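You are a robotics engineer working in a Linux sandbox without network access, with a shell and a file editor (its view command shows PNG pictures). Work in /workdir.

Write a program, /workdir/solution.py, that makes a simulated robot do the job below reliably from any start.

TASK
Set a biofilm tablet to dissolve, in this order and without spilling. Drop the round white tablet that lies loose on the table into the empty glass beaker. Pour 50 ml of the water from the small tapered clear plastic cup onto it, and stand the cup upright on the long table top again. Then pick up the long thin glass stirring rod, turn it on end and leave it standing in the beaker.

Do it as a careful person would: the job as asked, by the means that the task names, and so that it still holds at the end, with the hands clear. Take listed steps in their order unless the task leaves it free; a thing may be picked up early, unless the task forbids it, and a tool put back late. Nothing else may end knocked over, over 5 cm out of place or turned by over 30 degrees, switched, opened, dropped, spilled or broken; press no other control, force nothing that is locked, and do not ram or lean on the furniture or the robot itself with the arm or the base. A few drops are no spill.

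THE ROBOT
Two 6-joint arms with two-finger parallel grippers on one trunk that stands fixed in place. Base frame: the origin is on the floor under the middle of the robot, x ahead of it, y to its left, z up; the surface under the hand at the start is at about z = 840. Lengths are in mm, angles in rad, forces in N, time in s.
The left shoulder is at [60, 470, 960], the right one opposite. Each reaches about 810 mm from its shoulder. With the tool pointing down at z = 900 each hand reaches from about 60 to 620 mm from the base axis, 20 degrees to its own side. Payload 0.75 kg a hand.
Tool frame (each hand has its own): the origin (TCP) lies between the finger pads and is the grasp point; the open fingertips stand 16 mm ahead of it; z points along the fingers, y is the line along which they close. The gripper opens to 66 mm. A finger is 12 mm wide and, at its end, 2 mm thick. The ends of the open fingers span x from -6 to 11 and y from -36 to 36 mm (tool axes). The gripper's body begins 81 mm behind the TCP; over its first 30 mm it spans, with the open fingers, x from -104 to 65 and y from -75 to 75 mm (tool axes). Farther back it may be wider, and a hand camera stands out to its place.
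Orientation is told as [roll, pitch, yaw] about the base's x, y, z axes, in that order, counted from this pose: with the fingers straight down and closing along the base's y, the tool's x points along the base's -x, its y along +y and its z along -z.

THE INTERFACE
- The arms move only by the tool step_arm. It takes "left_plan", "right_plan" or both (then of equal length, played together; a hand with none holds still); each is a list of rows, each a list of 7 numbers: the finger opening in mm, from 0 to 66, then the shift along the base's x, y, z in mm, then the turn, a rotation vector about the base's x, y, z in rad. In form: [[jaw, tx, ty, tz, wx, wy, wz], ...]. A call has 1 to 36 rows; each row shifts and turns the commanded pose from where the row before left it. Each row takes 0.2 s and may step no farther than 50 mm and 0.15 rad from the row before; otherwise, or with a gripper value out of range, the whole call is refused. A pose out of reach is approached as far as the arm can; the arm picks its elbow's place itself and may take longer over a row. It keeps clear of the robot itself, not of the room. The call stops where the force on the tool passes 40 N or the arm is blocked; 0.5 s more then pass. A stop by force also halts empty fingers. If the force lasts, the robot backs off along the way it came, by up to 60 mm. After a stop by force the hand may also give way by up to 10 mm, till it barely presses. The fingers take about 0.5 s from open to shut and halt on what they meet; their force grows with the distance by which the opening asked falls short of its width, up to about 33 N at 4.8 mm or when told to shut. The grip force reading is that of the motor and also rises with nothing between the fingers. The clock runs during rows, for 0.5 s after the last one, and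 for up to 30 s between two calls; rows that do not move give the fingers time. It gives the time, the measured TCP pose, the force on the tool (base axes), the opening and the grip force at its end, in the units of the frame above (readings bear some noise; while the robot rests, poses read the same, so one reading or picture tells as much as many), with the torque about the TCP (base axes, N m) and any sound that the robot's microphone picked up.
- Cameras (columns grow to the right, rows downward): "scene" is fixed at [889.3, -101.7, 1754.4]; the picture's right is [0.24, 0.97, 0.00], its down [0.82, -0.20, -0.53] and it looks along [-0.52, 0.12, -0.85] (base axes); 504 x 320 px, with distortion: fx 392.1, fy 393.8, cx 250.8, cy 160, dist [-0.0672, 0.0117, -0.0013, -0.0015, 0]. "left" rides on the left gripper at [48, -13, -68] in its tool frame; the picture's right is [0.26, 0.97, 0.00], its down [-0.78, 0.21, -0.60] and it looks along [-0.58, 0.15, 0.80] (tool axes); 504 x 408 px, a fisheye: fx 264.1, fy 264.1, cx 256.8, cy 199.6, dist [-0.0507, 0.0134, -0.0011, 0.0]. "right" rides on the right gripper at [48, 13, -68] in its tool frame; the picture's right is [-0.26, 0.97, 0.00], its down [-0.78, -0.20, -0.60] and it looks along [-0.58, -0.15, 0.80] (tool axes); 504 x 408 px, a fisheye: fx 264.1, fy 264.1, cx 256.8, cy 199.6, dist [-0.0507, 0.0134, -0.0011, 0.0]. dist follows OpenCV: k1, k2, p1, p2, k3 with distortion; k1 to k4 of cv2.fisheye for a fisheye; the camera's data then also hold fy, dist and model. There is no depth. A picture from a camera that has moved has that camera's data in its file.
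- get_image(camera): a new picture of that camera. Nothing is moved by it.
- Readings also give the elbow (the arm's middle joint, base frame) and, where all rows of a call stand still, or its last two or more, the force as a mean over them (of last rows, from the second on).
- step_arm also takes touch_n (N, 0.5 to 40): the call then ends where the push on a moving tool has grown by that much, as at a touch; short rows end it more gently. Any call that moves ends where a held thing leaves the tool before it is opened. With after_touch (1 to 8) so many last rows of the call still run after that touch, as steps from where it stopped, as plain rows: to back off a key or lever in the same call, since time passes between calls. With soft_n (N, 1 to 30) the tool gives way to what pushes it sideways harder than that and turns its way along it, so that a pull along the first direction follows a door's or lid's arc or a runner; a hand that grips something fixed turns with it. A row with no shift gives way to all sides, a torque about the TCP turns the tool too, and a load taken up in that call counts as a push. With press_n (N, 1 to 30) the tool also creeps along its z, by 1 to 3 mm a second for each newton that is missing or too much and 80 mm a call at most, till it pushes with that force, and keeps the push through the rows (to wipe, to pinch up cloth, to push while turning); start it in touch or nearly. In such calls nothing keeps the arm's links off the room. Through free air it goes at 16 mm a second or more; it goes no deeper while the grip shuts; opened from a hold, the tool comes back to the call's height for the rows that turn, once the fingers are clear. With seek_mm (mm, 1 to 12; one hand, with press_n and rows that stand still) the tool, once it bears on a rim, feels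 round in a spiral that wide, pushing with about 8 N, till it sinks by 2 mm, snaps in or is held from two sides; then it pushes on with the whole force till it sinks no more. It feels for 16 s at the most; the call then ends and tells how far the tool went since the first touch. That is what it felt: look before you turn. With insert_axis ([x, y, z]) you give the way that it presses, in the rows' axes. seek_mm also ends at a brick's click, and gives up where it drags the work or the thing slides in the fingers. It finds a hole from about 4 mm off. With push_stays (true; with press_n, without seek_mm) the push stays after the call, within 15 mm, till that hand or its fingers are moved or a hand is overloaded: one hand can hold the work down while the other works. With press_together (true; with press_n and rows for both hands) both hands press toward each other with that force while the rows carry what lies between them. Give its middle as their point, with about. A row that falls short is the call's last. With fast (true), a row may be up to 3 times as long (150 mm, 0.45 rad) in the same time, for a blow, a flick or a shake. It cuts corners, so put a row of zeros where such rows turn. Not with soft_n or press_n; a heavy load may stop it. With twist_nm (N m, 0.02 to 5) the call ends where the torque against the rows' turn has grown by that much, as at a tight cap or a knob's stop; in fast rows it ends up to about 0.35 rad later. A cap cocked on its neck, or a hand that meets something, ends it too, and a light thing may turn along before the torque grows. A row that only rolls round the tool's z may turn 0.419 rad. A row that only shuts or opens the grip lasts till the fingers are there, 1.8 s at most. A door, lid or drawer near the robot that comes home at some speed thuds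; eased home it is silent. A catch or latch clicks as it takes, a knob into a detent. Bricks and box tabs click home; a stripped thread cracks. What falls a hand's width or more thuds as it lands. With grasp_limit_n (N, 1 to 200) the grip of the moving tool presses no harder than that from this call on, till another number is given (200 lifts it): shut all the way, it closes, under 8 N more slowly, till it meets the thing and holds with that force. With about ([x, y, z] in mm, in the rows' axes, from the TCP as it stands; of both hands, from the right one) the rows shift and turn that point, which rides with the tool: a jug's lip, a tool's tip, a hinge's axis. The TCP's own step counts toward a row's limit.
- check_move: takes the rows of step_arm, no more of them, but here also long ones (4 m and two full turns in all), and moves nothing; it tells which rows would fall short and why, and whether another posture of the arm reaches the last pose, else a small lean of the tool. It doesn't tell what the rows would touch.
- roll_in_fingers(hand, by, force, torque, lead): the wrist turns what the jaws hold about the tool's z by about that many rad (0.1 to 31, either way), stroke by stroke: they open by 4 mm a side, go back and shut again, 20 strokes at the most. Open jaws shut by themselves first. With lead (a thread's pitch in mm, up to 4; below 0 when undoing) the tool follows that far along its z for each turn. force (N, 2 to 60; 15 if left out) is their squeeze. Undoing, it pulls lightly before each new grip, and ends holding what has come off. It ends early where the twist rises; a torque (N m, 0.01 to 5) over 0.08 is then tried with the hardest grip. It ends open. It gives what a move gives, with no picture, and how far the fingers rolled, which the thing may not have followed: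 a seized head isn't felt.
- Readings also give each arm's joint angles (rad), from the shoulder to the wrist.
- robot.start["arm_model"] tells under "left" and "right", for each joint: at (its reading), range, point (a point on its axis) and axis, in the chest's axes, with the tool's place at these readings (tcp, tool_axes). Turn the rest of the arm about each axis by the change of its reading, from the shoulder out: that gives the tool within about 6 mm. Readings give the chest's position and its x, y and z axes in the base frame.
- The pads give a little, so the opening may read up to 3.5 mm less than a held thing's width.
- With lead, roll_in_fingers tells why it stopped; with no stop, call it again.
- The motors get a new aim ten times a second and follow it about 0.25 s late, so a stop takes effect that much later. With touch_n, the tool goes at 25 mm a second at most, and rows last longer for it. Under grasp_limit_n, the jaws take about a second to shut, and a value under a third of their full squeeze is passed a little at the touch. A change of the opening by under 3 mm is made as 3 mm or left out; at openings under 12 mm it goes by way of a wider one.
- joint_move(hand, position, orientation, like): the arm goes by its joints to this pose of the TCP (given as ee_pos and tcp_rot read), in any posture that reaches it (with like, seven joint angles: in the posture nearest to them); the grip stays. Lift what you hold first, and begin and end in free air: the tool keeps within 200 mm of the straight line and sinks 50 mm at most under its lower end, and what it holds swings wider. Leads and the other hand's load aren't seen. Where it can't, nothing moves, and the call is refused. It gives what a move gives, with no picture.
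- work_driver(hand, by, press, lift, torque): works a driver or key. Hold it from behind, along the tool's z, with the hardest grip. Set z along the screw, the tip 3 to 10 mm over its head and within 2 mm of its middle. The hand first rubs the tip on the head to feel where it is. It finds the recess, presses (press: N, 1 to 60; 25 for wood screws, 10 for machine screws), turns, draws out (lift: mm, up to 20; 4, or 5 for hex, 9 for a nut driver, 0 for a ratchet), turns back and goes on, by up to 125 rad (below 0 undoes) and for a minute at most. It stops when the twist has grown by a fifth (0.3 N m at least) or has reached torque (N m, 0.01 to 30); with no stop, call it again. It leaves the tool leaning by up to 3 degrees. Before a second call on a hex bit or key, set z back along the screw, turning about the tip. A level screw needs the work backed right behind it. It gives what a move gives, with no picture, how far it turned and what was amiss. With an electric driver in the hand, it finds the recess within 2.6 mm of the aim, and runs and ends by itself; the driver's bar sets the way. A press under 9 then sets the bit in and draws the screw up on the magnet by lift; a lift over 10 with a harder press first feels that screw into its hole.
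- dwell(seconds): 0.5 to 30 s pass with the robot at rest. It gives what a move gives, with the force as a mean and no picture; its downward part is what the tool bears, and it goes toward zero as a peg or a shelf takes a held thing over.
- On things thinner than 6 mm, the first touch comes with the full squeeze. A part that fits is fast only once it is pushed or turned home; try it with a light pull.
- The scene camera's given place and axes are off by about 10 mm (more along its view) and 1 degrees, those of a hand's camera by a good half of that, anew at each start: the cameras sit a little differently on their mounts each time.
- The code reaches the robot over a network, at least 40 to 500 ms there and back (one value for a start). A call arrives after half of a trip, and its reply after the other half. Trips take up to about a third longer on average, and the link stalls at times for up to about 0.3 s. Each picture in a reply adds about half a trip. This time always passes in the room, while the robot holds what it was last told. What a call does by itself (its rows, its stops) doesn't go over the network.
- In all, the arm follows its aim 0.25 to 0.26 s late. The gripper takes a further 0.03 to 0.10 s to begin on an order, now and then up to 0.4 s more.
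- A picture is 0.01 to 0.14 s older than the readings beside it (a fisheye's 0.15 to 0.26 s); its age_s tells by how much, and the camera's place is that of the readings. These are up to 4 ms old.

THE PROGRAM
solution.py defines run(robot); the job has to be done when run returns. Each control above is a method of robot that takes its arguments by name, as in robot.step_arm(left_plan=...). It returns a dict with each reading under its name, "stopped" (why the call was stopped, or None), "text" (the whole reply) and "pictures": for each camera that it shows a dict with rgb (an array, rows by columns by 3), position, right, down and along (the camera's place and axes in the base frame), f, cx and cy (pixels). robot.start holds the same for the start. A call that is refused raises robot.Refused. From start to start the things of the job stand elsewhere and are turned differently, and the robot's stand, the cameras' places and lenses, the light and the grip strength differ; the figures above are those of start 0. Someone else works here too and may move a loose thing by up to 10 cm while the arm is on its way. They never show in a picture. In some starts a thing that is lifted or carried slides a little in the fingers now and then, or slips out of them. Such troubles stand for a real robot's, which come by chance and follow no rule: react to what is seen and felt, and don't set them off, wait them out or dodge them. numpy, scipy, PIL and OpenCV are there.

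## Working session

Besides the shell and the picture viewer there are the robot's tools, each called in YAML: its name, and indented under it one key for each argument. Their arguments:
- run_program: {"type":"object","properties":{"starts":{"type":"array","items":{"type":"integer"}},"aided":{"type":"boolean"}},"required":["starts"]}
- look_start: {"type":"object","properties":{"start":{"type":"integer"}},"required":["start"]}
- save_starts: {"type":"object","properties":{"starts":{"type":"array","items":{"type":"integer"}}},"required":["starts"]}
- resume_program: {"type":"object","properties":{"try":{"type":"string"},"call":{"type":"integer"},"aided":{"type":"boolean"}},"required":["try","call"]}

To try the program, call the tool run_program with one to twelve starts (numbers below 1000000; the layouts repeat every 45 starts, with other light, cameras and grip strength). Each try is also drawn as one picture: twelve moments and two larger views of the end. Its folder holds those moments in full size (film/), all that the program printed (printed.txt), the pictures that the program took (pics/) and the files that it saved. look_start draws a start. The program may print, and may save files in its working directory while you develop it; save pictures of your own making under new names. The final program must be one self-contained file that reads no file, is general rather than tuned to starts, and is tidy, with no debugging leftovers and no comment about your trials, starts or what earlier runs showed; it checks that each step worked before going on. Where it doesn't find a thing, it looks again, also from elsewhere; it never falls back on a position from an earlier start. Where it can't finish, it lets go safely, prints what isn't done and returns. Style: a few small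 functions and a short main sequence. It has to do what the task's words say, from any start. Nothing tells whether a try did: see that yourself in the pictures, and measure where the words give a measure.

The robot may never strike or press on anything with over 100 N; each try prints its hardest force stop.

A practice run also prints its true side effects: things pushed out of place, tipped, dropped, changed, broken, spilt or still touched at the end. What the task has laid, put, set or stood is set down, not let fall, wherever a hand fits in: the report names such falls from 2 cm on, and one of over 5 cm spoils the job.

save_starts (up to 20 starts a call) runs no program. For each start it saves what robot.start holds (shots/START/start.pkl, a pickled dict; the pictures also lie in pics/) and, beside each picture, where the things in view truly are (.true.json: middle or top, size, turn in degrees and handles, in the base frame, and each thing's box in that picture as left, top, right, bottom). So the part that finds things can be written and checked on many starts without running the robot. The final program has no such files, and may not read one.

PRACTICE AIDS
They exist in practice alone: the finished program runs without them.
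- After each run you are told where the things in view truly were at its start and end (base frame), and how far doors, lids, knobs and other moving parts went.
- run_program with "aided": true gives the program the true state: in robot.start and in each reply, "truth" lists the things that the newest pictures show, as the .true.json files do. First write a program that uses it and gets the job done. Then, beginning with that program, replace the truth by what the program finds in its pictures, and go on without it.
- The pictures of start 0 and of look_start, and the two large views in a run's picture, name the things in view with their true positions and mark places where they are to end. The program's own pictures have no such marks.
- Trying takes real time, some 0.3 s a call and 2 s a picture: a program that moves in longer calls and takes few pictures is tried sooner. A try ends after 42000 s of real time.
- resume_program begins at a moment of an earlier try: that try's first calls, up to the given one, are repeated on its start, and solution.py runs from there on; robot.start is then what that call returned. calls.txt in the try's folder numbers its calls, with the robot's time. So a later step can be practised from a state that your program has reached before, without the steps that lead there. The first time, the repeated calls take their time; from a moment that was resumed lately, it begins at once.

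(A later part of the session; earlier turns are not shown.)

```bash
cd /workdir && ls && wc -l parts/*.py dev/hook.py && cat dev/build.sh && cat parts/p1.py
```

```text
dev
parts
pics
runs
shots
solution.py
start0
v
  461 parts/p1.py
  163 parts/p2.py
  538 parts/p3.py
   10 parts/survey.py
   67 dev/hook.py
 1239 total
cd /workdir; cat parts/p1.py parts/p2.py parts/p3.py dev/hook.py $1 > solution.py; python3 -c "import solution"
"""Drop a tablet into a beaker, pour 50 ml of water on it and stand a stirring rod in it.

The arms read their poses some degrees wrong, so every hand picture is placed by the seams
between the table's planks, and the pictures together calibrate the arm. Things are found
and approached in those pictures. Lengths are in mm, angles in rad.
"""
from collections import namedtuple
from functools import cached_property, partial
from itertools import product

import cv2
import numpy as np
from numpy.linalg import norm
from scipy import ndimage
from scipy.optimize import brentq, least_squares
from scipy.spatial.transform import Rotation

DEG = np.pi / 180
X, Y, Z = np.eye(3)

# The things: radius at the foot and at the top, height, and the score that a sure match needs.
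Shape = namedtuple("Shape", "name foot top height match")
TABLET = Shape("tablet", 25.0, 24.0, 20.0, 0.55)
BEAKER = Shape("beaker", 34.0, 34.4, 92.5, 0.45)
CUP = Shape("cup", 22.0, 28.8, 67.0, 0.48)
ROD = Shape("rod", 3.5, 3.5, 250.0, 0.7)
CUP_FLOOR, CUP_LIP, LEVELS = 1.5, 68.0, np.arange(5, 58, 0.1)
TABLE_Z, SHOULDER_Z, PLANK = 840.0, 960.0, 88.0
WORK_AREA = np.array([[190.0, -660.0], [740.0, 600.0]])
DOSE_ML = 50.0

# The arm. A posture is: waist, shoulder, elbow, forearm roll, wrist pitch, wrist roll.
UPPER_ARM, CRANK, FOREARM, HAND = 305.85, 0.196, 300.0, 199.7
JOINT_LOW = np.array([-2.9, -1.7, 0.62, -1.3, -1.75, -3.03])
JOINT_HIGH = np.array([2.9, 1.19, 2.9, 1.3, 2.12, 3.03])
# With a straighter elbow or a farther wrist than this, friction can read as a blow and stop the arm.
EASY_ELBOW, EASY_REACH = 0.9, 568.0
TOOL_IN_HAND = np.array([[0.0, 0, 1], [0, 1, 0], [-1, 0, 0]])
TOOL_DOWN = np.diag([-1.0, 1, -1])
OPEN = 66.0
# Spread of: joint offsets, sag of three joints, camera turn, camera shift, shoulder x and z.
ERROR_SPREAD = np.r_[np.array([1.5, 1.5, 2, 3.5, 3, 1, 0.5, 1.5, 0.7, 0.3, 0.3, 0.7]) * DEG,
                     1.5, 1.5, 1.5, 20, 10]
PLAY = np.r_[[0.2 * DEG] * 3, [1.3] * 3]


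class Trouble(Exception):
    """A step cannot be carried out."""


# ---------------------------------------------------------------- geometry

def turn(rotvec):
    return Rotation.from_rotvec(rotvec).as_matrix()


def turn_between(new, old):
    return Rotation.from_matrix(new @ np.swapaxes(old, -1, -2)).as_rotvec()


def unit(v):
    return v / (norm(v, axis=-1, keepdims=True) + 1e-12)


def heading(angle):
    return np.stack([np.cos(angle), np.sin(angle), np.zeros_like(angle)], -1)


def compass(count):
    return heading(np.arange(count) * 2 * np.pi / count)


def lattice(*axes):
    return np.stack(np.meshgrid(*axes, indexing="ij"), -1).reshape(-1, len(axes)).astype(float)


def pick(image, uv):
    """Values of a one-channel image at fractional (column, row) places."""
    return ndimage.map_coordinates(image, [uv[..., 1], uv[..., 0]], order=1, mode="nearest")


def disc(size):
    return cv2.getStructuringElement(cv2.MORPH_ELLIPSE, (size, size))


# ---------------------------------------------------------------- pictures

class View:
    """A hand camera's picture, with the camera's place and axes."""

    def __init__(self, picture):
        self.rgb = np.asarray(picture["rgb"], np.float32)
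        self.focus = np.array([picture["f"], picture["fy"]])
        self.centre = np.array([picture["cx"], picture["cy"]])
        self.lens = np.r_[np.asarray(picture["dist"])[::-1], 1]
        self.place = np.array(picture["position"], float)
        self.axes = np.array([picture[key] for key in ("right", "down", "along")], float).T

    def pixels(self, points):
        local = (points - self.place) @ self.axes
        off_axis = norm(local[..., :2], axis=-1, keepdims=True) + 1e-9
        angle = np.arctan2(off_axis, local[..., 2:])
        radius = angle * np.polyval(self.lens, np.minimum(angle, 2) ** 2)
        return local[..., :2] / off_axis * radius * self.focus + self.centre

    def rays(self, uv):
        """Directions through pixels, in the camera's axes."""
        flat = (uv - self.centre) / self.focus
        angle = radius = norm(flat, axis=-1, keepdims=True) + 1e-9
        for _ in range(8):
            angle = radius / np.polyval(self.lens, angle ** 2)
        return np.concatenate([flat / radius * np.sin(angle), np.cos(angle)], -1)

    def at(self, image, points):
        return pick(image, self.pixels(points))

    @cached_property
    def wood(self):
        """Where the red table top shows."""
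        red, green, blue = cv2.split(cv2.GaussianBlur(self.rgb, (0, 0), 1))
        return (red - np.maximum(green, blue)) / (red + 40) > 0.27

    @cached_property
    def wood_colour(self):
        return np.median(self.rgb[self.wood] if self.wood.any() else self.rgb[:, 250], axis=0)

    @cached_property
    def light(self):
        """Logarithm of each colour's brightness against the table's."""
        floor = 0.1 * self.wood_colour[0]
        return np.log((self.rgb + floor) / (self.wood_colour + floor))

    @cached_property
    def pale(self):
        """0 on the table, about 1 on what is white or grey, between them on glass."""
        tint = np.log(self.wood_colour + 0.1 * self.wood_colour[0])
        weights = np.float32([-1, 0.5, 0.5])
        return self.light @ weights / max(-tint @ weights, 0.2)

    @cached_property
    def haze(self):
        """How much white is mixed in: none on the table and in its seams, a little on glass."""
        red, rest = self.wood_colour[0], self.wood_colour[1:].mean()
        mixed = self.rgb[..., 1:].mean(2) - self.rgb[..., 0] * rest / red
        return cv2.GaussianBlur(mixed / max(red - rest, 20), (0, 0), 0.6)

    @cached_property
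    def clear(self):
        """1 where neither the robot nor the lens's edge is in the way."""
        dark = (self.rgb.max(2) < 0.45 * self.wood_colour[0]).astype(np.uint8)
        dark = cv2.morphologyEx(dark, cv2.MORPH_OPEN, disc(9))
        dark[[0, -1]] = dark[:, [0, -1]] = 1
        return 1 - cv2.dilate(dark, disc(7)).astype(np.float32)


def seam_rays(view):
    """Rays through the dark lines on the table, and the normals of their planes of sight."""
    ridges = []
    for scale in (1.2, 3.0):
        dx, dy, xx, xy, yy = (ndimage.gaussian_filter(view.light[..., 0], scale, order=order)
                              for order in ((0, 1), (1, 0), (0, 2), (1, 1), (2, 0)))
        angle = np.arctan2(2 * xy, xx - yy) / 2
        bend = np.maximum((xx + yy) / 2 + np.hypot((xx - yy) / 2, xy), 1e-6)
        offset = -(dx * np.cos(angle) + dy * np.sin(angle)) / bend
        ridges.append((bend * scale ** 2, offset, angle, np.full_like(bend, 2.5 * scale + 1)))
    depth, offset, angle, width = np.where(ridges[0][0] > ridges[1][0], *ridges)
    on = (depth > 0.05) & (abs(offset) < 0.5)
    across = heading(angle[on])[:, :2]
    uv = np.argwhere(on)[:, ::-1] + across * offset[on, None]
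    rays = view.rays(uv)
    normals = unit(np.cross(rays, view.rays(uv + across[:, ::-1] * [1, -1])))
    keep = (rays @ view.axes[2] < -0.15) & (abs(normals @ view.axes[1]) < 0.25)
    keep &= view.place[0] + rays @ view.axes[0] * (TABLE_Z - view.place[2]) / (rays @ view.axes[2]) < 950
    for side in (-1, 1):
        keep &= pick(view.wood.astype(float), uv + side * across * width[on, None]) > 0.9
    return rays[keep], normals[keep]


def seam_misses(place, axes, rays, seam_x):
    """Angles by which the rays miss the nearest seam; one seam runs along y at seam_x."""
    ahead, rise, height = rays @ axes[0], rays @ axes[2], place[..., 2:] - TABLE_Z
    hit = place[..., :1] - ahead * height / np.minimum(rise, -0.02)
    reach = seam_x + np.round((hit - seam_x) / PLANK) * PLANK - place[..., :1]
    return (ahead * height + rise * reach) / np.hypot(height, reach)


def search_seams(view, rays, normals):
    """From a rough camera pose: the pose that lines the seams up, and the x of a seam."""
    fit = least_squares(lambda w: np.r_[normals @ (turn(w) @ view.axes)[1] / 0.03, w / 0.06],
                        np.zeros(3), loss="cauchy")
    options = []
    for pitch, lift in product(np.arange(-9, 9.1, 0.5), range(-30, 31, 3)):
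        axes, place = turn(Y * pitch * DEG) @ turn(fit.x) @ view.axes, view.place + lift * Z
        hit = place[0] - rays @ axes[0] * (place[2] - TABLE_Z) / np.minimum(rays @ axes[2], -0.02)
        wave = np.exp(2j * np.pi * hit / PLANK).mean()
        options.append((abs(wave) - 2e-5 * lift ** 2 - 2e-4 * pitch ** 2,
                        place, axes, np.angle(wave) * PLANK / (2 * np.pi)))
    return max(options, key=lambda option: option[0])[1:]


def fit_seams(place, axes, rays, seam_x):
    """The camera pose that the seams give and the weight it deserves, or None."""
    def misses(d):
        seams = seam_misses(place + d[3:], turn(d[:3]) @ axes, rays, seam_x)
        return np.r_[seams / 0.004, d / PLAY / 15]

    change = np.zeros(6)
    for tolerance in (8, 2, 0.5):
        fit = least_squares(misses, change, loss="cauchy", f_scale=tolerance, x_scale=PLAY)
        change = fit.x
    good = abs(fit.fun[:-6]) < 1
    if good.sum() < max(60, 0.4 * len(rays)):
        return None
    knowledge = fit.jac[:-6].T @ fit.jac[:-6] * min(1, 300 / good.sum())
    weight = np.linalg.inv(np.linalg.inv(knowledge + np.diag(1e-6 / PLAY ** 2)) + np.diag(PLAY ** 2))
    return place + change[3:], turn(change[:3]) @ axes, np.linalg.cholesky((weight + weight.T) / 2).T


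def fingertip_outline(gap):
    """Points on the edges of both fingertips that a hand camera sees, in the tool frame."""
    back, front = np.array([-3.45, 0.35, 16]), np.array([6.55, 0.35, 16])
    share = np.linspace(0.1, 1, 10)[:, None]
    edges = np.r_[np.linspace(back, front, 12)[2:-2], back + share * [-6.1, 1.4, -20],
                  front + [0, 1.1, 0] + share * [4.3, 8.0, -20]] + Y * gap / 2
    return np.r_[edges, edges * [1, -1, 1]]


def fit_mount(view, side, gap):
    """The camera's place and axes in the tool frame, from where it sees the fingertips."""
    place = np.array([48, 12.5 * side, -68.3])
    axes = np.array([[-0.2574 * side, -0.7748, -0.5774],
                     [0.9663, -0.2071 * side, -0.1529 * side],
                     [-0.0011 * side, -0.5973, 0.8020]])
    red, wood = cv2.resize(view.rgb[..., 0], None, fx=2, fy=2), view.wood_colour[0]
    dark = red < (wood + np.median(red[(red > 15) & (red < 0.45 * wood)])) / 2.1
    dark = cv2.morphologyEx(dark.astype(np.uint8), cv2.MORPH_OPEN, disc(9))
    distance = ndimage.distance_transform_edt(1 - dark) - ndimage.distance_transform_edt(dark)
    distance = ndimage.gaussian_filter(distance, 1) / 2
    view.place, view.axes = place, axes

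    def misses(shift, roll=0.0):
        points = (fingertip_outline(gap) - place - shift) @ turn(Z * roll) + place
        return pick(distance, view.pixels(points) * 2 + 0.5)

    shifts = lattice(*[range(-20, 21, 2)] * 3)
    shift = shifts[np.minimum(abs(misses(shifts[:, None])), 10).mean(1).argmin()]
    fit = least_squares(lambda d: np.r_[misses(d[:3], d[3] * DEG), d[3] / 2], np.r_[shift, 0],
                        loss="cauchy")
    if np.median(abs(fit.fun)) > 0.6:
        return None
    return place + fit.x[:3], turn(Z * fit.x[3] * DEG) @ axes


# ---------------------------------------------------------------- the arms

def hand_pose(postures):
    """The TCP's place, from the shoulder, and the tool's axes for one posture or many."""
    waist, shoulder, elbow, twist, pitch, roll = np.moveaxis(postures[..., None], -2, 0)
    base = turn(Z * waist)
    upper = base @ turn(Y * (shoulder + CRANK))
    fore = base @ turn(Y * (shoulder + elbow - np.pi / 2))
    hand = fore @ turn(X * twist) @ turn(Y * pitch) @ turn(X * roll)
    return UPPER_ARM * upper[..., 2] + FOREARM * fore[..., 0] + HAND * hand[..., 0], hand @ TOOL_IN_HAND


def to_polar(posture):
    """A posture as: waist, the TCP's radius and height, forearm roll, dip, wrist roll."""
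    waist, shoulder, elbow, twist, pitch, roll = posture
    dips = np.array([CRANK, elbow, elbow + pitch]) + shoulder - np.pi / 2
    links = np.array([UPPER_ARM, FOREARM, HAND])
    return np.array([waist, links @ np.cos(dips), -links @ np.sin(dips), twist, dips[2], roll])


def from_polar(polar):
    waist, radius, height, twist, dip, roll = polar
    out, up = radius - HAND * np.cos(dip), height + HAND * np.sin(dip)
    stretch = (out ** 2 + up ** 2 - UPPER_ARM ** 2 - FOREARM ** 2) / (2 * UPPER_ARM * FOREARM)
    bend = np.arccos(np.clip(stretch, -0.99, 0.92))
    lean = np.arctan2(out, up) - np.arctan2(FOREARM * np.sin(bend), UPPER_ARM + FOREARM * np.cos(bend))
    return np.array([waist, lean - CRANK, bend + CRANK, twist, dip - lean - bend + np.pi / 2, roll])


def friction_lag(posture):
    """How far each joint rests from its aim after turning backward (row 0) or forward (row 1)."""
    lifting = 0.45 + to_polar(posture)[1] / 285
    return np.array([[0.13, lifting, 0.85, 0, 0.42, 0.22], [-0.13, 0.22, -0.05, 0, -0.2, -0.22]]) * DEG


class Arm:
    """One arm with its gripper and camera. It learns its own errors from its pictures."""

    def __init__(self, robot, name):
        self.robot, self.name, self.side = robot, name, 1 if name == "right" else -1
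        self.signs = np.array([self.side, 1, 1, self.side, 1, self.side])
        self.shoulder = np.add(robot.start["chest position"], robot.start["arm_model"][name]["point"][1])
        self.errors, self.drift, self.fixes = np.zeros(len(ERROR_SPREAD)), np.zeros(6), []
        self.mount = self.seam_x = None
        self.trim, self.jaw = np.zeros((2, 6)), OPEN
        self.views, self.overview, self.places = [], [], {}
        self.other = self.load = None
        self.read(robot.start)
        self.aim = self.posture

    def read(self, reply):
        self.posture = np.delete(reply[f"{self.name}_joint angles"], 2) * self.signs
        self.gap = reply[f"{self.name}_finger_gap"]

    def camera_pose(self, postures, errors):
        """Where the camera truly is at these readings, if the arm has these errors."""
        _, shoulder, elbow, _, pitch, _ = np.moveaxis(postures, -1, 0)
        upper, fore, hand = np.sin(shoulder + CRANK), np.sin(shoulder + elbow), np.sin(shoulder + elbow + pitch)
        loads = np.stack([0.54 * upper + 0.4 * fore + 0.11 * hand, 0.8 * fore + 0.22 * hand, hand], -1)
        true = postures + errors[:6]
        true[..., [1, 2, 4]] += errors[6:9] * loads
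        place, axes = hand_pose(true)
        place = place + self.shoulder + [errors[15], 0, errors[16]] + axes @ (self.mount[0] + errors[12:15])
        return place, axes @ turn(errors[9:12]) @ self.mount[1]

    def tool_pose(self, postures=None):
        """The TCP's true place and the tool's true axes, now or at other readings."""
        place, axes = self.camera_pose(self.posture if postures is None else postures, self.errors)
        axes = turn(self.drift[:3]) @ axes @ self.mount[1].T
        return place + self.drift[3:] - axes @ self.mount[0], axes

    def to_room(self, points, posture=None):
        place, axes = self.tool_pose(posture)
        return place + points @ axes.T

    def to_tool(self, points):
        place, axes = self.tool_pose()
        return (points - place) @ axes

    def calibrate(self, fix):
        """Fit the arm's errors to all camera poses that the seams have given."""
        self.fixes.append((self.posture, *fix))
        postures, places, axes, weights = map(np.array, zip(*self.fixes))

        def misses(errors):
            place, ax = self.camera_pose(postures, errors)
            return np.einsum("nij,nj->ni", weights, np.c_[turn_between(axes, ax), places - place])

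        self.errors = least_squares(lambda e: np.r_[misses(e).ravel(), e / ERROR_SPREAD], self.errors,
                                    loss="soft_l1", f_scale=3, x_scale=ERROR_SPREAD, ftol=1e-4).x
        self.drift = PLAY ** 2 * (weights[-1].T @ misses(self.errors)[-1])

    def look(self):
        """Take a picture and work out truly from where it was taken."""
        view = View(self.robot.get_image(camera=self.name)["pictures"][self.name])
        self.mount = self.mount or fit_mount(view, self.side, self.gap)
        if self.mount is None:
            return
        self.views = [*self.views[-5:], view]
        self.set_camera(view)
        rays, normals = seam_rays(view)
        place, axes = view.place, view.axes
        if place[2] > TABLE_Z + 75 and len(rays) > (200 if len(self.fixes) < 3 else 60):
            if len(self.fixes) < 3:
                place, axes, seam_x = search_seams(view, rays, normals)
                self.seam_x = self.seam_x if self.fixes else seam_x
                place = place + X * ((self.seam_x - seam_x + PLANK / 2) % PLANK - PLANK / 2)
            fix = fit_seams(place, axes, rays, self.seam_x)
            if fix and (len(self.fixes) < 4 or norm(fix[0] - view.place) < 15):
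                self.calibrate(fix)
                self.set_camera(view)

    def set_camera(self, view):
        place, axes = self.tool_pose()
        view.place, view.axes = place + axes @ self.mount[0], axes @ self.mount[1]

    def outward(self, place):
        """The level direction from the shoulder to a place."""
        return unit((place - self.shoulder) * [1, 1, 0])

    def solve(self, target, dip, roll=0.0, point=np.zeros(3), axes=None):
        """The posture that brings a point of the tool to the target, or None.

        The fingers point away from the shoulder, dip below the level and roll about their
        length, which keeps the wrist calm; or, near to that, they take the given axes."""
        tilt = turn(Y * dip) @ turn(X * roll) @ TOOL_IN_HAND
        lever, way = tilt @ point, target - self.shoulder
        radius = np.hypot(way[0], way[1])
        swing = np.arcsin(np.clip(lever[1] / radius, -1, 1))
        waist = np.arctan2(way[1], way[0]) - swing
        posture = from_polar([waist, radius * np.cos(swing) - lever[0], way[2] - lever[2], 0, dip, roll])
        weights = np.array([1, 1, 1, 300, 300, 10 if axes is None else 300, 15])
        axes = turn(Z * waist) @ tilt if axes is None else axes
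        for _ in range(7):
            trials = posture + np.r_[np.zeros((1, 6)), 1e-4 * np.eye(6)]
            places, turns = self.tool_pose(trials)
            misses = np.c_[places + turns @ point - target, turn_between(turns, axes), trials[:, 3]] * weights
            step = np.linalg.lstsq((misses[1:] - misses[0]).T / 1e-4, -misses[0], rcond=None)[0]
            posture = posture + step / max(1, abs(step).max() / 0.3)
            if abs(step).max() < 1e-3:
                return posture if np.all((posture > JOINT_LOW) & (posture < JOINT_HIGH)) else None
        return None

    def arrive(self, reply, aim):
        """Take in the reply to a move, and check that the hand has got there."""
        self.read(reply)
        places, axes = hand_pose(np.array([aim, self.posture]))
        if reply["stopped"] or norm(places[0] - places[1]) > 50 or norm(turn_between(*axes)) > 0.15:
            self.aim = self.posture
            raise Trouble(f"the {self.name} arm stopped: {reply['stopped'] or 'it fell short'}")
        self.aim = aim

    def jump(self, posture):
        """Go to a posture by the joints; afterwards the arm's aim is known exactly."""
        place, axes = hand_pose(posture)
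        self.arrive(self.robot.joint_move(
            hand=self.name, position=(place + self.shoulder).tolist(),
            orientation=Rotation.from_matrix(axes @ TOOL_DOWN).as_euler("xyz").tolist(),
            like=np.insert(posture * self.signs, 2, 0).tolist()), posture)

    def send(self, aims, **options):
        """Play a row for each aim."""
        for first in range(0, len(aims), 36):
            batch = np.array([self.aim, *aims[first:first + 36]])
            places, axes = hand_pose(batch)
            rows = np.c_[np.full(len(batch) - 1, self.jaw), np.diff(places, axis=0),
                         turn_between(axes[1:], axes[:-1])]
            self.arrive(self.robot.step_arm(**{f"{self.name}_plan": rows.tolist()}, **options), batch[-1])

    def follow(self, path):
        """Go along closely spaced postures, aiming ahead of the joints' friction."""
        aims, last, lag = [], self.posture, self.posture - self.aim
        trend, wanted, joints = np.full(6, -1), lag, np.arange(6)
        for posture in [*path, path[-1], path[-1]]:
            moved = abs(posture - last) > 0.0015
            trend, last = np.where(moved, posture > last, trend), np.where(moved, posture, last)
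            wanted = np.where(trend < 0, wanted, (friction_lag(posture) + self.trim)[trend, joints])
            lag = lag + np.clip(wanted - lag, -0.016, 0.016)
            aims.append(posture - lag)
        self.send(aims + [path[-1] - wanted])
        learnt = np.flatnonzero(trend[:3] >= 0)
        self.trim[trend[learnt], learnt] += 0.7 * (self.posture - path[-1])[learnt]
        self.trim = np.clip(self.trim, -0.008, 0.008)

    def go(self, *postures, speed=140.0):
        """Move through postures in straight level-and-upright lines, easing in and out."""
        if any(posture is None for posture in postures):
            raise Trouble(f"a place is out of the {self.name} arm's reach")
        corners = np.array([to_polar(posture) for posture in (self.posture, *postures)])
        lengths = norm(np.diff(corners, axis=0) * [max(*corners[:, 1], 400), 1, 1, 350, 350, 350], axis=1)
        marks = np.r_[0, np.cumsum(lengths + 1e-6)]
        count = int(marks[-1] / (0.2 * speed)) + 3
        pace = np.minimum(np.minimum(np.arange(count), np.arange(count)[::-1]) + 1, 3)
        stations = np.cumsum(pace) / pace.sum() * marks[-1]
        polar = np.transpose([np.interp(stations, marks, column) for column in corners.T])
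        self.trim *= np.exp(-marks[-1] / 200)
        self.follow([from_polar(row) for row in polar])

    def settle(self, posture, within=1.5):
        """Creep on until the readings agree with the posture."""
        for _ in range(3):
            if norm(hand_pose(self.posture)[0] - hand_pose(posture)[0]) < within:
                return
            self.go(posture, speed=40)

    def grip(self, jaw, force=200):
        self.jaw = jaw
        self.send([self.aim] * 5, grasp_limit_n=force)
```

```bash
cd /workdir && cat parts/p2.py
```

```text
# ---------------------------------------------------------------- finding things

def on_table(place):
    return np.array([place[0], place[1], TABLE_Z])


def around(place, reach):
    return np.array([place[:2] - reach, place[:2] + reach])


def top_view(view, images, area, cell, height):
    """The images as seen from above on a level plane; rows run along x, columns along y."""
    xs, ys = (np.arange(low, high, cell) for low, high in area.T)
    uv = view.pixels(lattice(xs, ys, [TABLE_Z + height])).reshape(len(xs), len(ys), 2).astype(np.float32)
    return [cv2.remap(image, uv, None, cv2.INTER_LINEAR) for image in images]


def round_scores(view, shape, area, cell):
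    """How well the outline of a round thing fits at each place: 0 for not, about 1 for fully."""
    margin = int((shape.top + 6) / cell) + 1
    padded = area + np.array([[-1], [1]]) * margin * cell
    images = [cv2.GaussianBlur(image, (0, 0), 0.7) for image in (view.light[..., 0], view.light[..., 2], view.pale)]
    red, blue, pale, clear = top_view(view, [*images, view.clear], padded, cell, shape.height)
    foot, foot_clear = top_view(view, [images[2], view.clear], padded, cell, 1)
    rows, columns = red.shape
    towards = [view.place[i] - area[0, i] - cell * np.arange(red.shape[i] - 2 * margin) for i in (0, 1)]

    def ring(image, radius):
        i, j = np.round(way[:2] * radius / cell).astype(int) + margin
        return image[i:rows - 2 * margin + i, j:columns - 2 * margin + j]

    def ridge(image):
        return ring(image, shape.top) - np.maximum(ring(image, shape.top - 3.5), ring(image, shape.top + 3.5))

    total = 0
    for way in compass(36):
        facing = np.float32(towards[0][:, None] * way[0] + towards[1] * way[1] > shape.foot)
        step = ring(foot, shape.foot - 2.5) - ring(foot, shape.foot + 2.5)
        if shape is TABLET:
            edge = ring(blue, shape.top - 2) - ring(blue, shape.top + 2)
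            white = np.minimum(ring(pale, shape.top / 2) - 0.5, ring(red, shape.top / 2) + 0.2) * 8
            fit = np.minimum(np.maximum(edge / 0.3, facing * step / 0.3), white)
        elif shape is CUP:
            fit = (ridge(blue) + np.clip(ridge(red), -1, 0)) / 0.12
        else:
            fit = np.maximum(ridge(-red) / 0.12, np.minimum(ridge(pale), ridge(-red) + 0.05) / 0.08)
        total += (np.tanh(np.maximum(fit, -0.3)) - 0.2) * ring(clear, shape.top)
        if shape is not TABLET:
            total += (np.tanh(step / 0.08) - 0.4) * facing * ring(foot_clear, shape.foot)
    return total / 36


def best_place(scores, area, cell):
    return on_table(area[0] + cell * np.array(np.unravel_index(scores.argmax(), scores.shape)))


def find_round(view, shape, area=WORK_AREA):
    """The middle of the thing's foot, and the score of the match."""
    scores = round_scores(view, shape, area, 1.4)
    near = around(best_place(scores, area, 1.4), 3)
    return best_place(round_scores(view, shape, near, 0.3), near, 0.3), scores.max()


def table_mosaic(views, points):
    """The haze at points of the table, and whether they are seen; near, steep views count most."""
    sums = np.zeros((2, *points.shape[:-1]), np.float32)
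    for view in views:
        uv, way = view.pixels(points), view.place - points
        weight = (unit(way)[..., 2] * 300 / norm(way, axis=-1)) ** 4 * pick(view.clear, uv)
        sums += weight * np.array([pick(view.haze, uv), np.ones_like(weight)])
    return np.dstack([sums[0] / (sums[1] + 1e-6), sums[1] > 0.01]).astype(np.float32)


def rod_ridge(mosaic, gap, contrast=0.05):
    """Near 1 where a place is hazier than the bare table gap columns to both its sides."""
    left, right = np.roll(mosaic, gap, 1), np.roll(mosaic, -gap, 1)
    sides, seen = np.maximum(left, right)[..., 0], (mosaic * left * right)[..., 1]
    ridge = np.clip((mosaic[..., 0] - sides) / contrast, -0.3, 1) * (sides < 0.17)
    return ridge * seen + 0.3 * (1 - seen)


def find_rod(views, area):
    """The best match for the lying rod, a hazy line of its length: its ends and the score."""
    cell, options = 2.0, []
    xs, ys = (np.arange(low, high, cell) for low, high in area.T)
    mosaic = table_mosaic(views, lattice(xs, ys, [TABLE_Z + ROD.top]).reshape(len(xs), len(ys), 3))
    mosaic = cv2.GaussianBlur(mosaic, (0, 0), 0.6)
    centre, size = np.array(mosaic.shape[:2]) / 2, int(norm(mosaic.shape[:2]))
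    expected = on_table(area[0] + cell * centre)
    for along in compass(240)[:120]:
        across = np.cross(Z, along)
        frame = np.array([across[1::-1], along[1::-1]]).T
        turned = cv2.warpAffine(mosaic, np.c_[frame, centre[::-1] - frame.sum(1) * size / 2], (size, size),
                                flags=cv2.INTER_LINEAR | cv2.WARP_INVERSE_MAP)
        scores = cv2.blur(rod_ridge(turned, 3), (1, int(ROD.height / cell)))
        i, j = np.array(np.unravel_index(scores.argmax(), scores.shape)) - size / 2
        options.append((scores.max(), expected + cell * (i * along + j * across), along))
    return refine_rod(views, *max(options, key=lambda option: option[0])[1:], expected)


def refine_rod(views, centre, direction, expected):
    """Fit the rod's line and ends finely; if no end shows, keep its middle near the expected one."""
    lengths, offsets, options = np.arange(-184, 185, 2.0), np.arange(-22, 22.1, 0.5), []
    for angle in np.arange(-3, 3.1, 0.25) * DEG:
        along = turn(Z * angle) @ direction
        across = np.cross(Z, along)
        points = centre + lengths[:, None, None] * along + offsets[:, None] * across
        strip = cv2.blur(table_mosaic(views, points + ROD.top * Z), (9, 1))
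        scores, sharp = (cv2.blur(rod_ridge(strip, 14, contrast), (1, 125))[62:-62, 18:-18]
                         for contrast in (0.05, 0.25))
        middles = points[62:-62, 18:-18]
        total = scores + sharp - 0.002 * abs((middles - expected) @ along)
        best = np.unravel_index(total.argmax(), total.shape)
        options.append((total[best], middles[best] + np.outer([-0.5, 0.5], ROD.height * along), scores[best]))
    return max(options, key=lambda option: option[0])[1:]


def cup_bore(height):
    return 22.0 + 0.107 * height


def ml_below(level, tilt=0.0):
    """What the tilted cup holds under a surface that meets its lower side at this level."""
    heights = np.arange(CUP_FLOOR + 0.05, CUP_LIP, 0.1)
    radius = cup_bore(heights)
    edge = np.clip((cup_bore(level) - (level - heights) / np.tan(max(tilt, 1e-3))) / radius, -1, 1)
    return (radius ** 2 * (np.arccos(edge) - edge * np.sqrt(1 - edge ** 2))).sum() * 0.1 / 1000


def fit_rim(view, shape, place):
    """Where the cup's white or the beaker's dark rim puts its foot, near a guess, and the match.

    The more of the rim is hidden, the nearer the match lies to an undecided 0.4."""
    image = view.light[..., 2] if shape is CUP else -view.light[..., 0]
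    ridge = ndimage.gaussian_filter(image, 1) - ndimage.gaussian_filter(image, 3)
    rim = shape.top * compass(72) + shape.height * Z
    for step in (1.2, 0.2):
        places = place + step * lattice(*[range(-6, 7)] * 3)
        uv = view.pixels(places[:, None] + rim)
        scores = (np.tanh(pick(ridge, uv) / 0.15) * pick(view.clear, uv)).mean(1)
        place = places[scores.argmax()]
    return place, (scores.max() + 0.04) / (view.at(view.clear, place + rim).mean() + 0.1)


def level_scores(view, place):
    """For each of LEVELS, how clearly the water's darker surface ends there, near and far."""
    red, out = ndimage.gaussian_filter(view.light[..., 0], 0.7), place - view.place
    arc = heading(np.arctan2(out[1], out[0]) + np.linspace(-65, 65, 40) * DEG)
    scores = []
    for far in (1, -1):
        edge = place + LEVELS[:, None, None] * Z + (cup_bore(LEVELS) - 1.2)[:, None, None] * arc * far
        scores.append(np.tanh((view.at(red, edge + far * Z) - view.at(red, edge - far * Z)) / 0.05).mean(1))
    return (np.mean(scores, 0) + np.min(scores, 0)) / 2


def water_in_cup(scores):
    """The millilitres that the level scores of some pictures point to."""
    scores = ndimage.gaussian_filter1d(np.mean(scores, 0), 3)
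    if scores.max() < 0.25:
        raise Trouble("the water's level cannot be seen")
    return ml_below(LEVELS[scores.argmax()])
```

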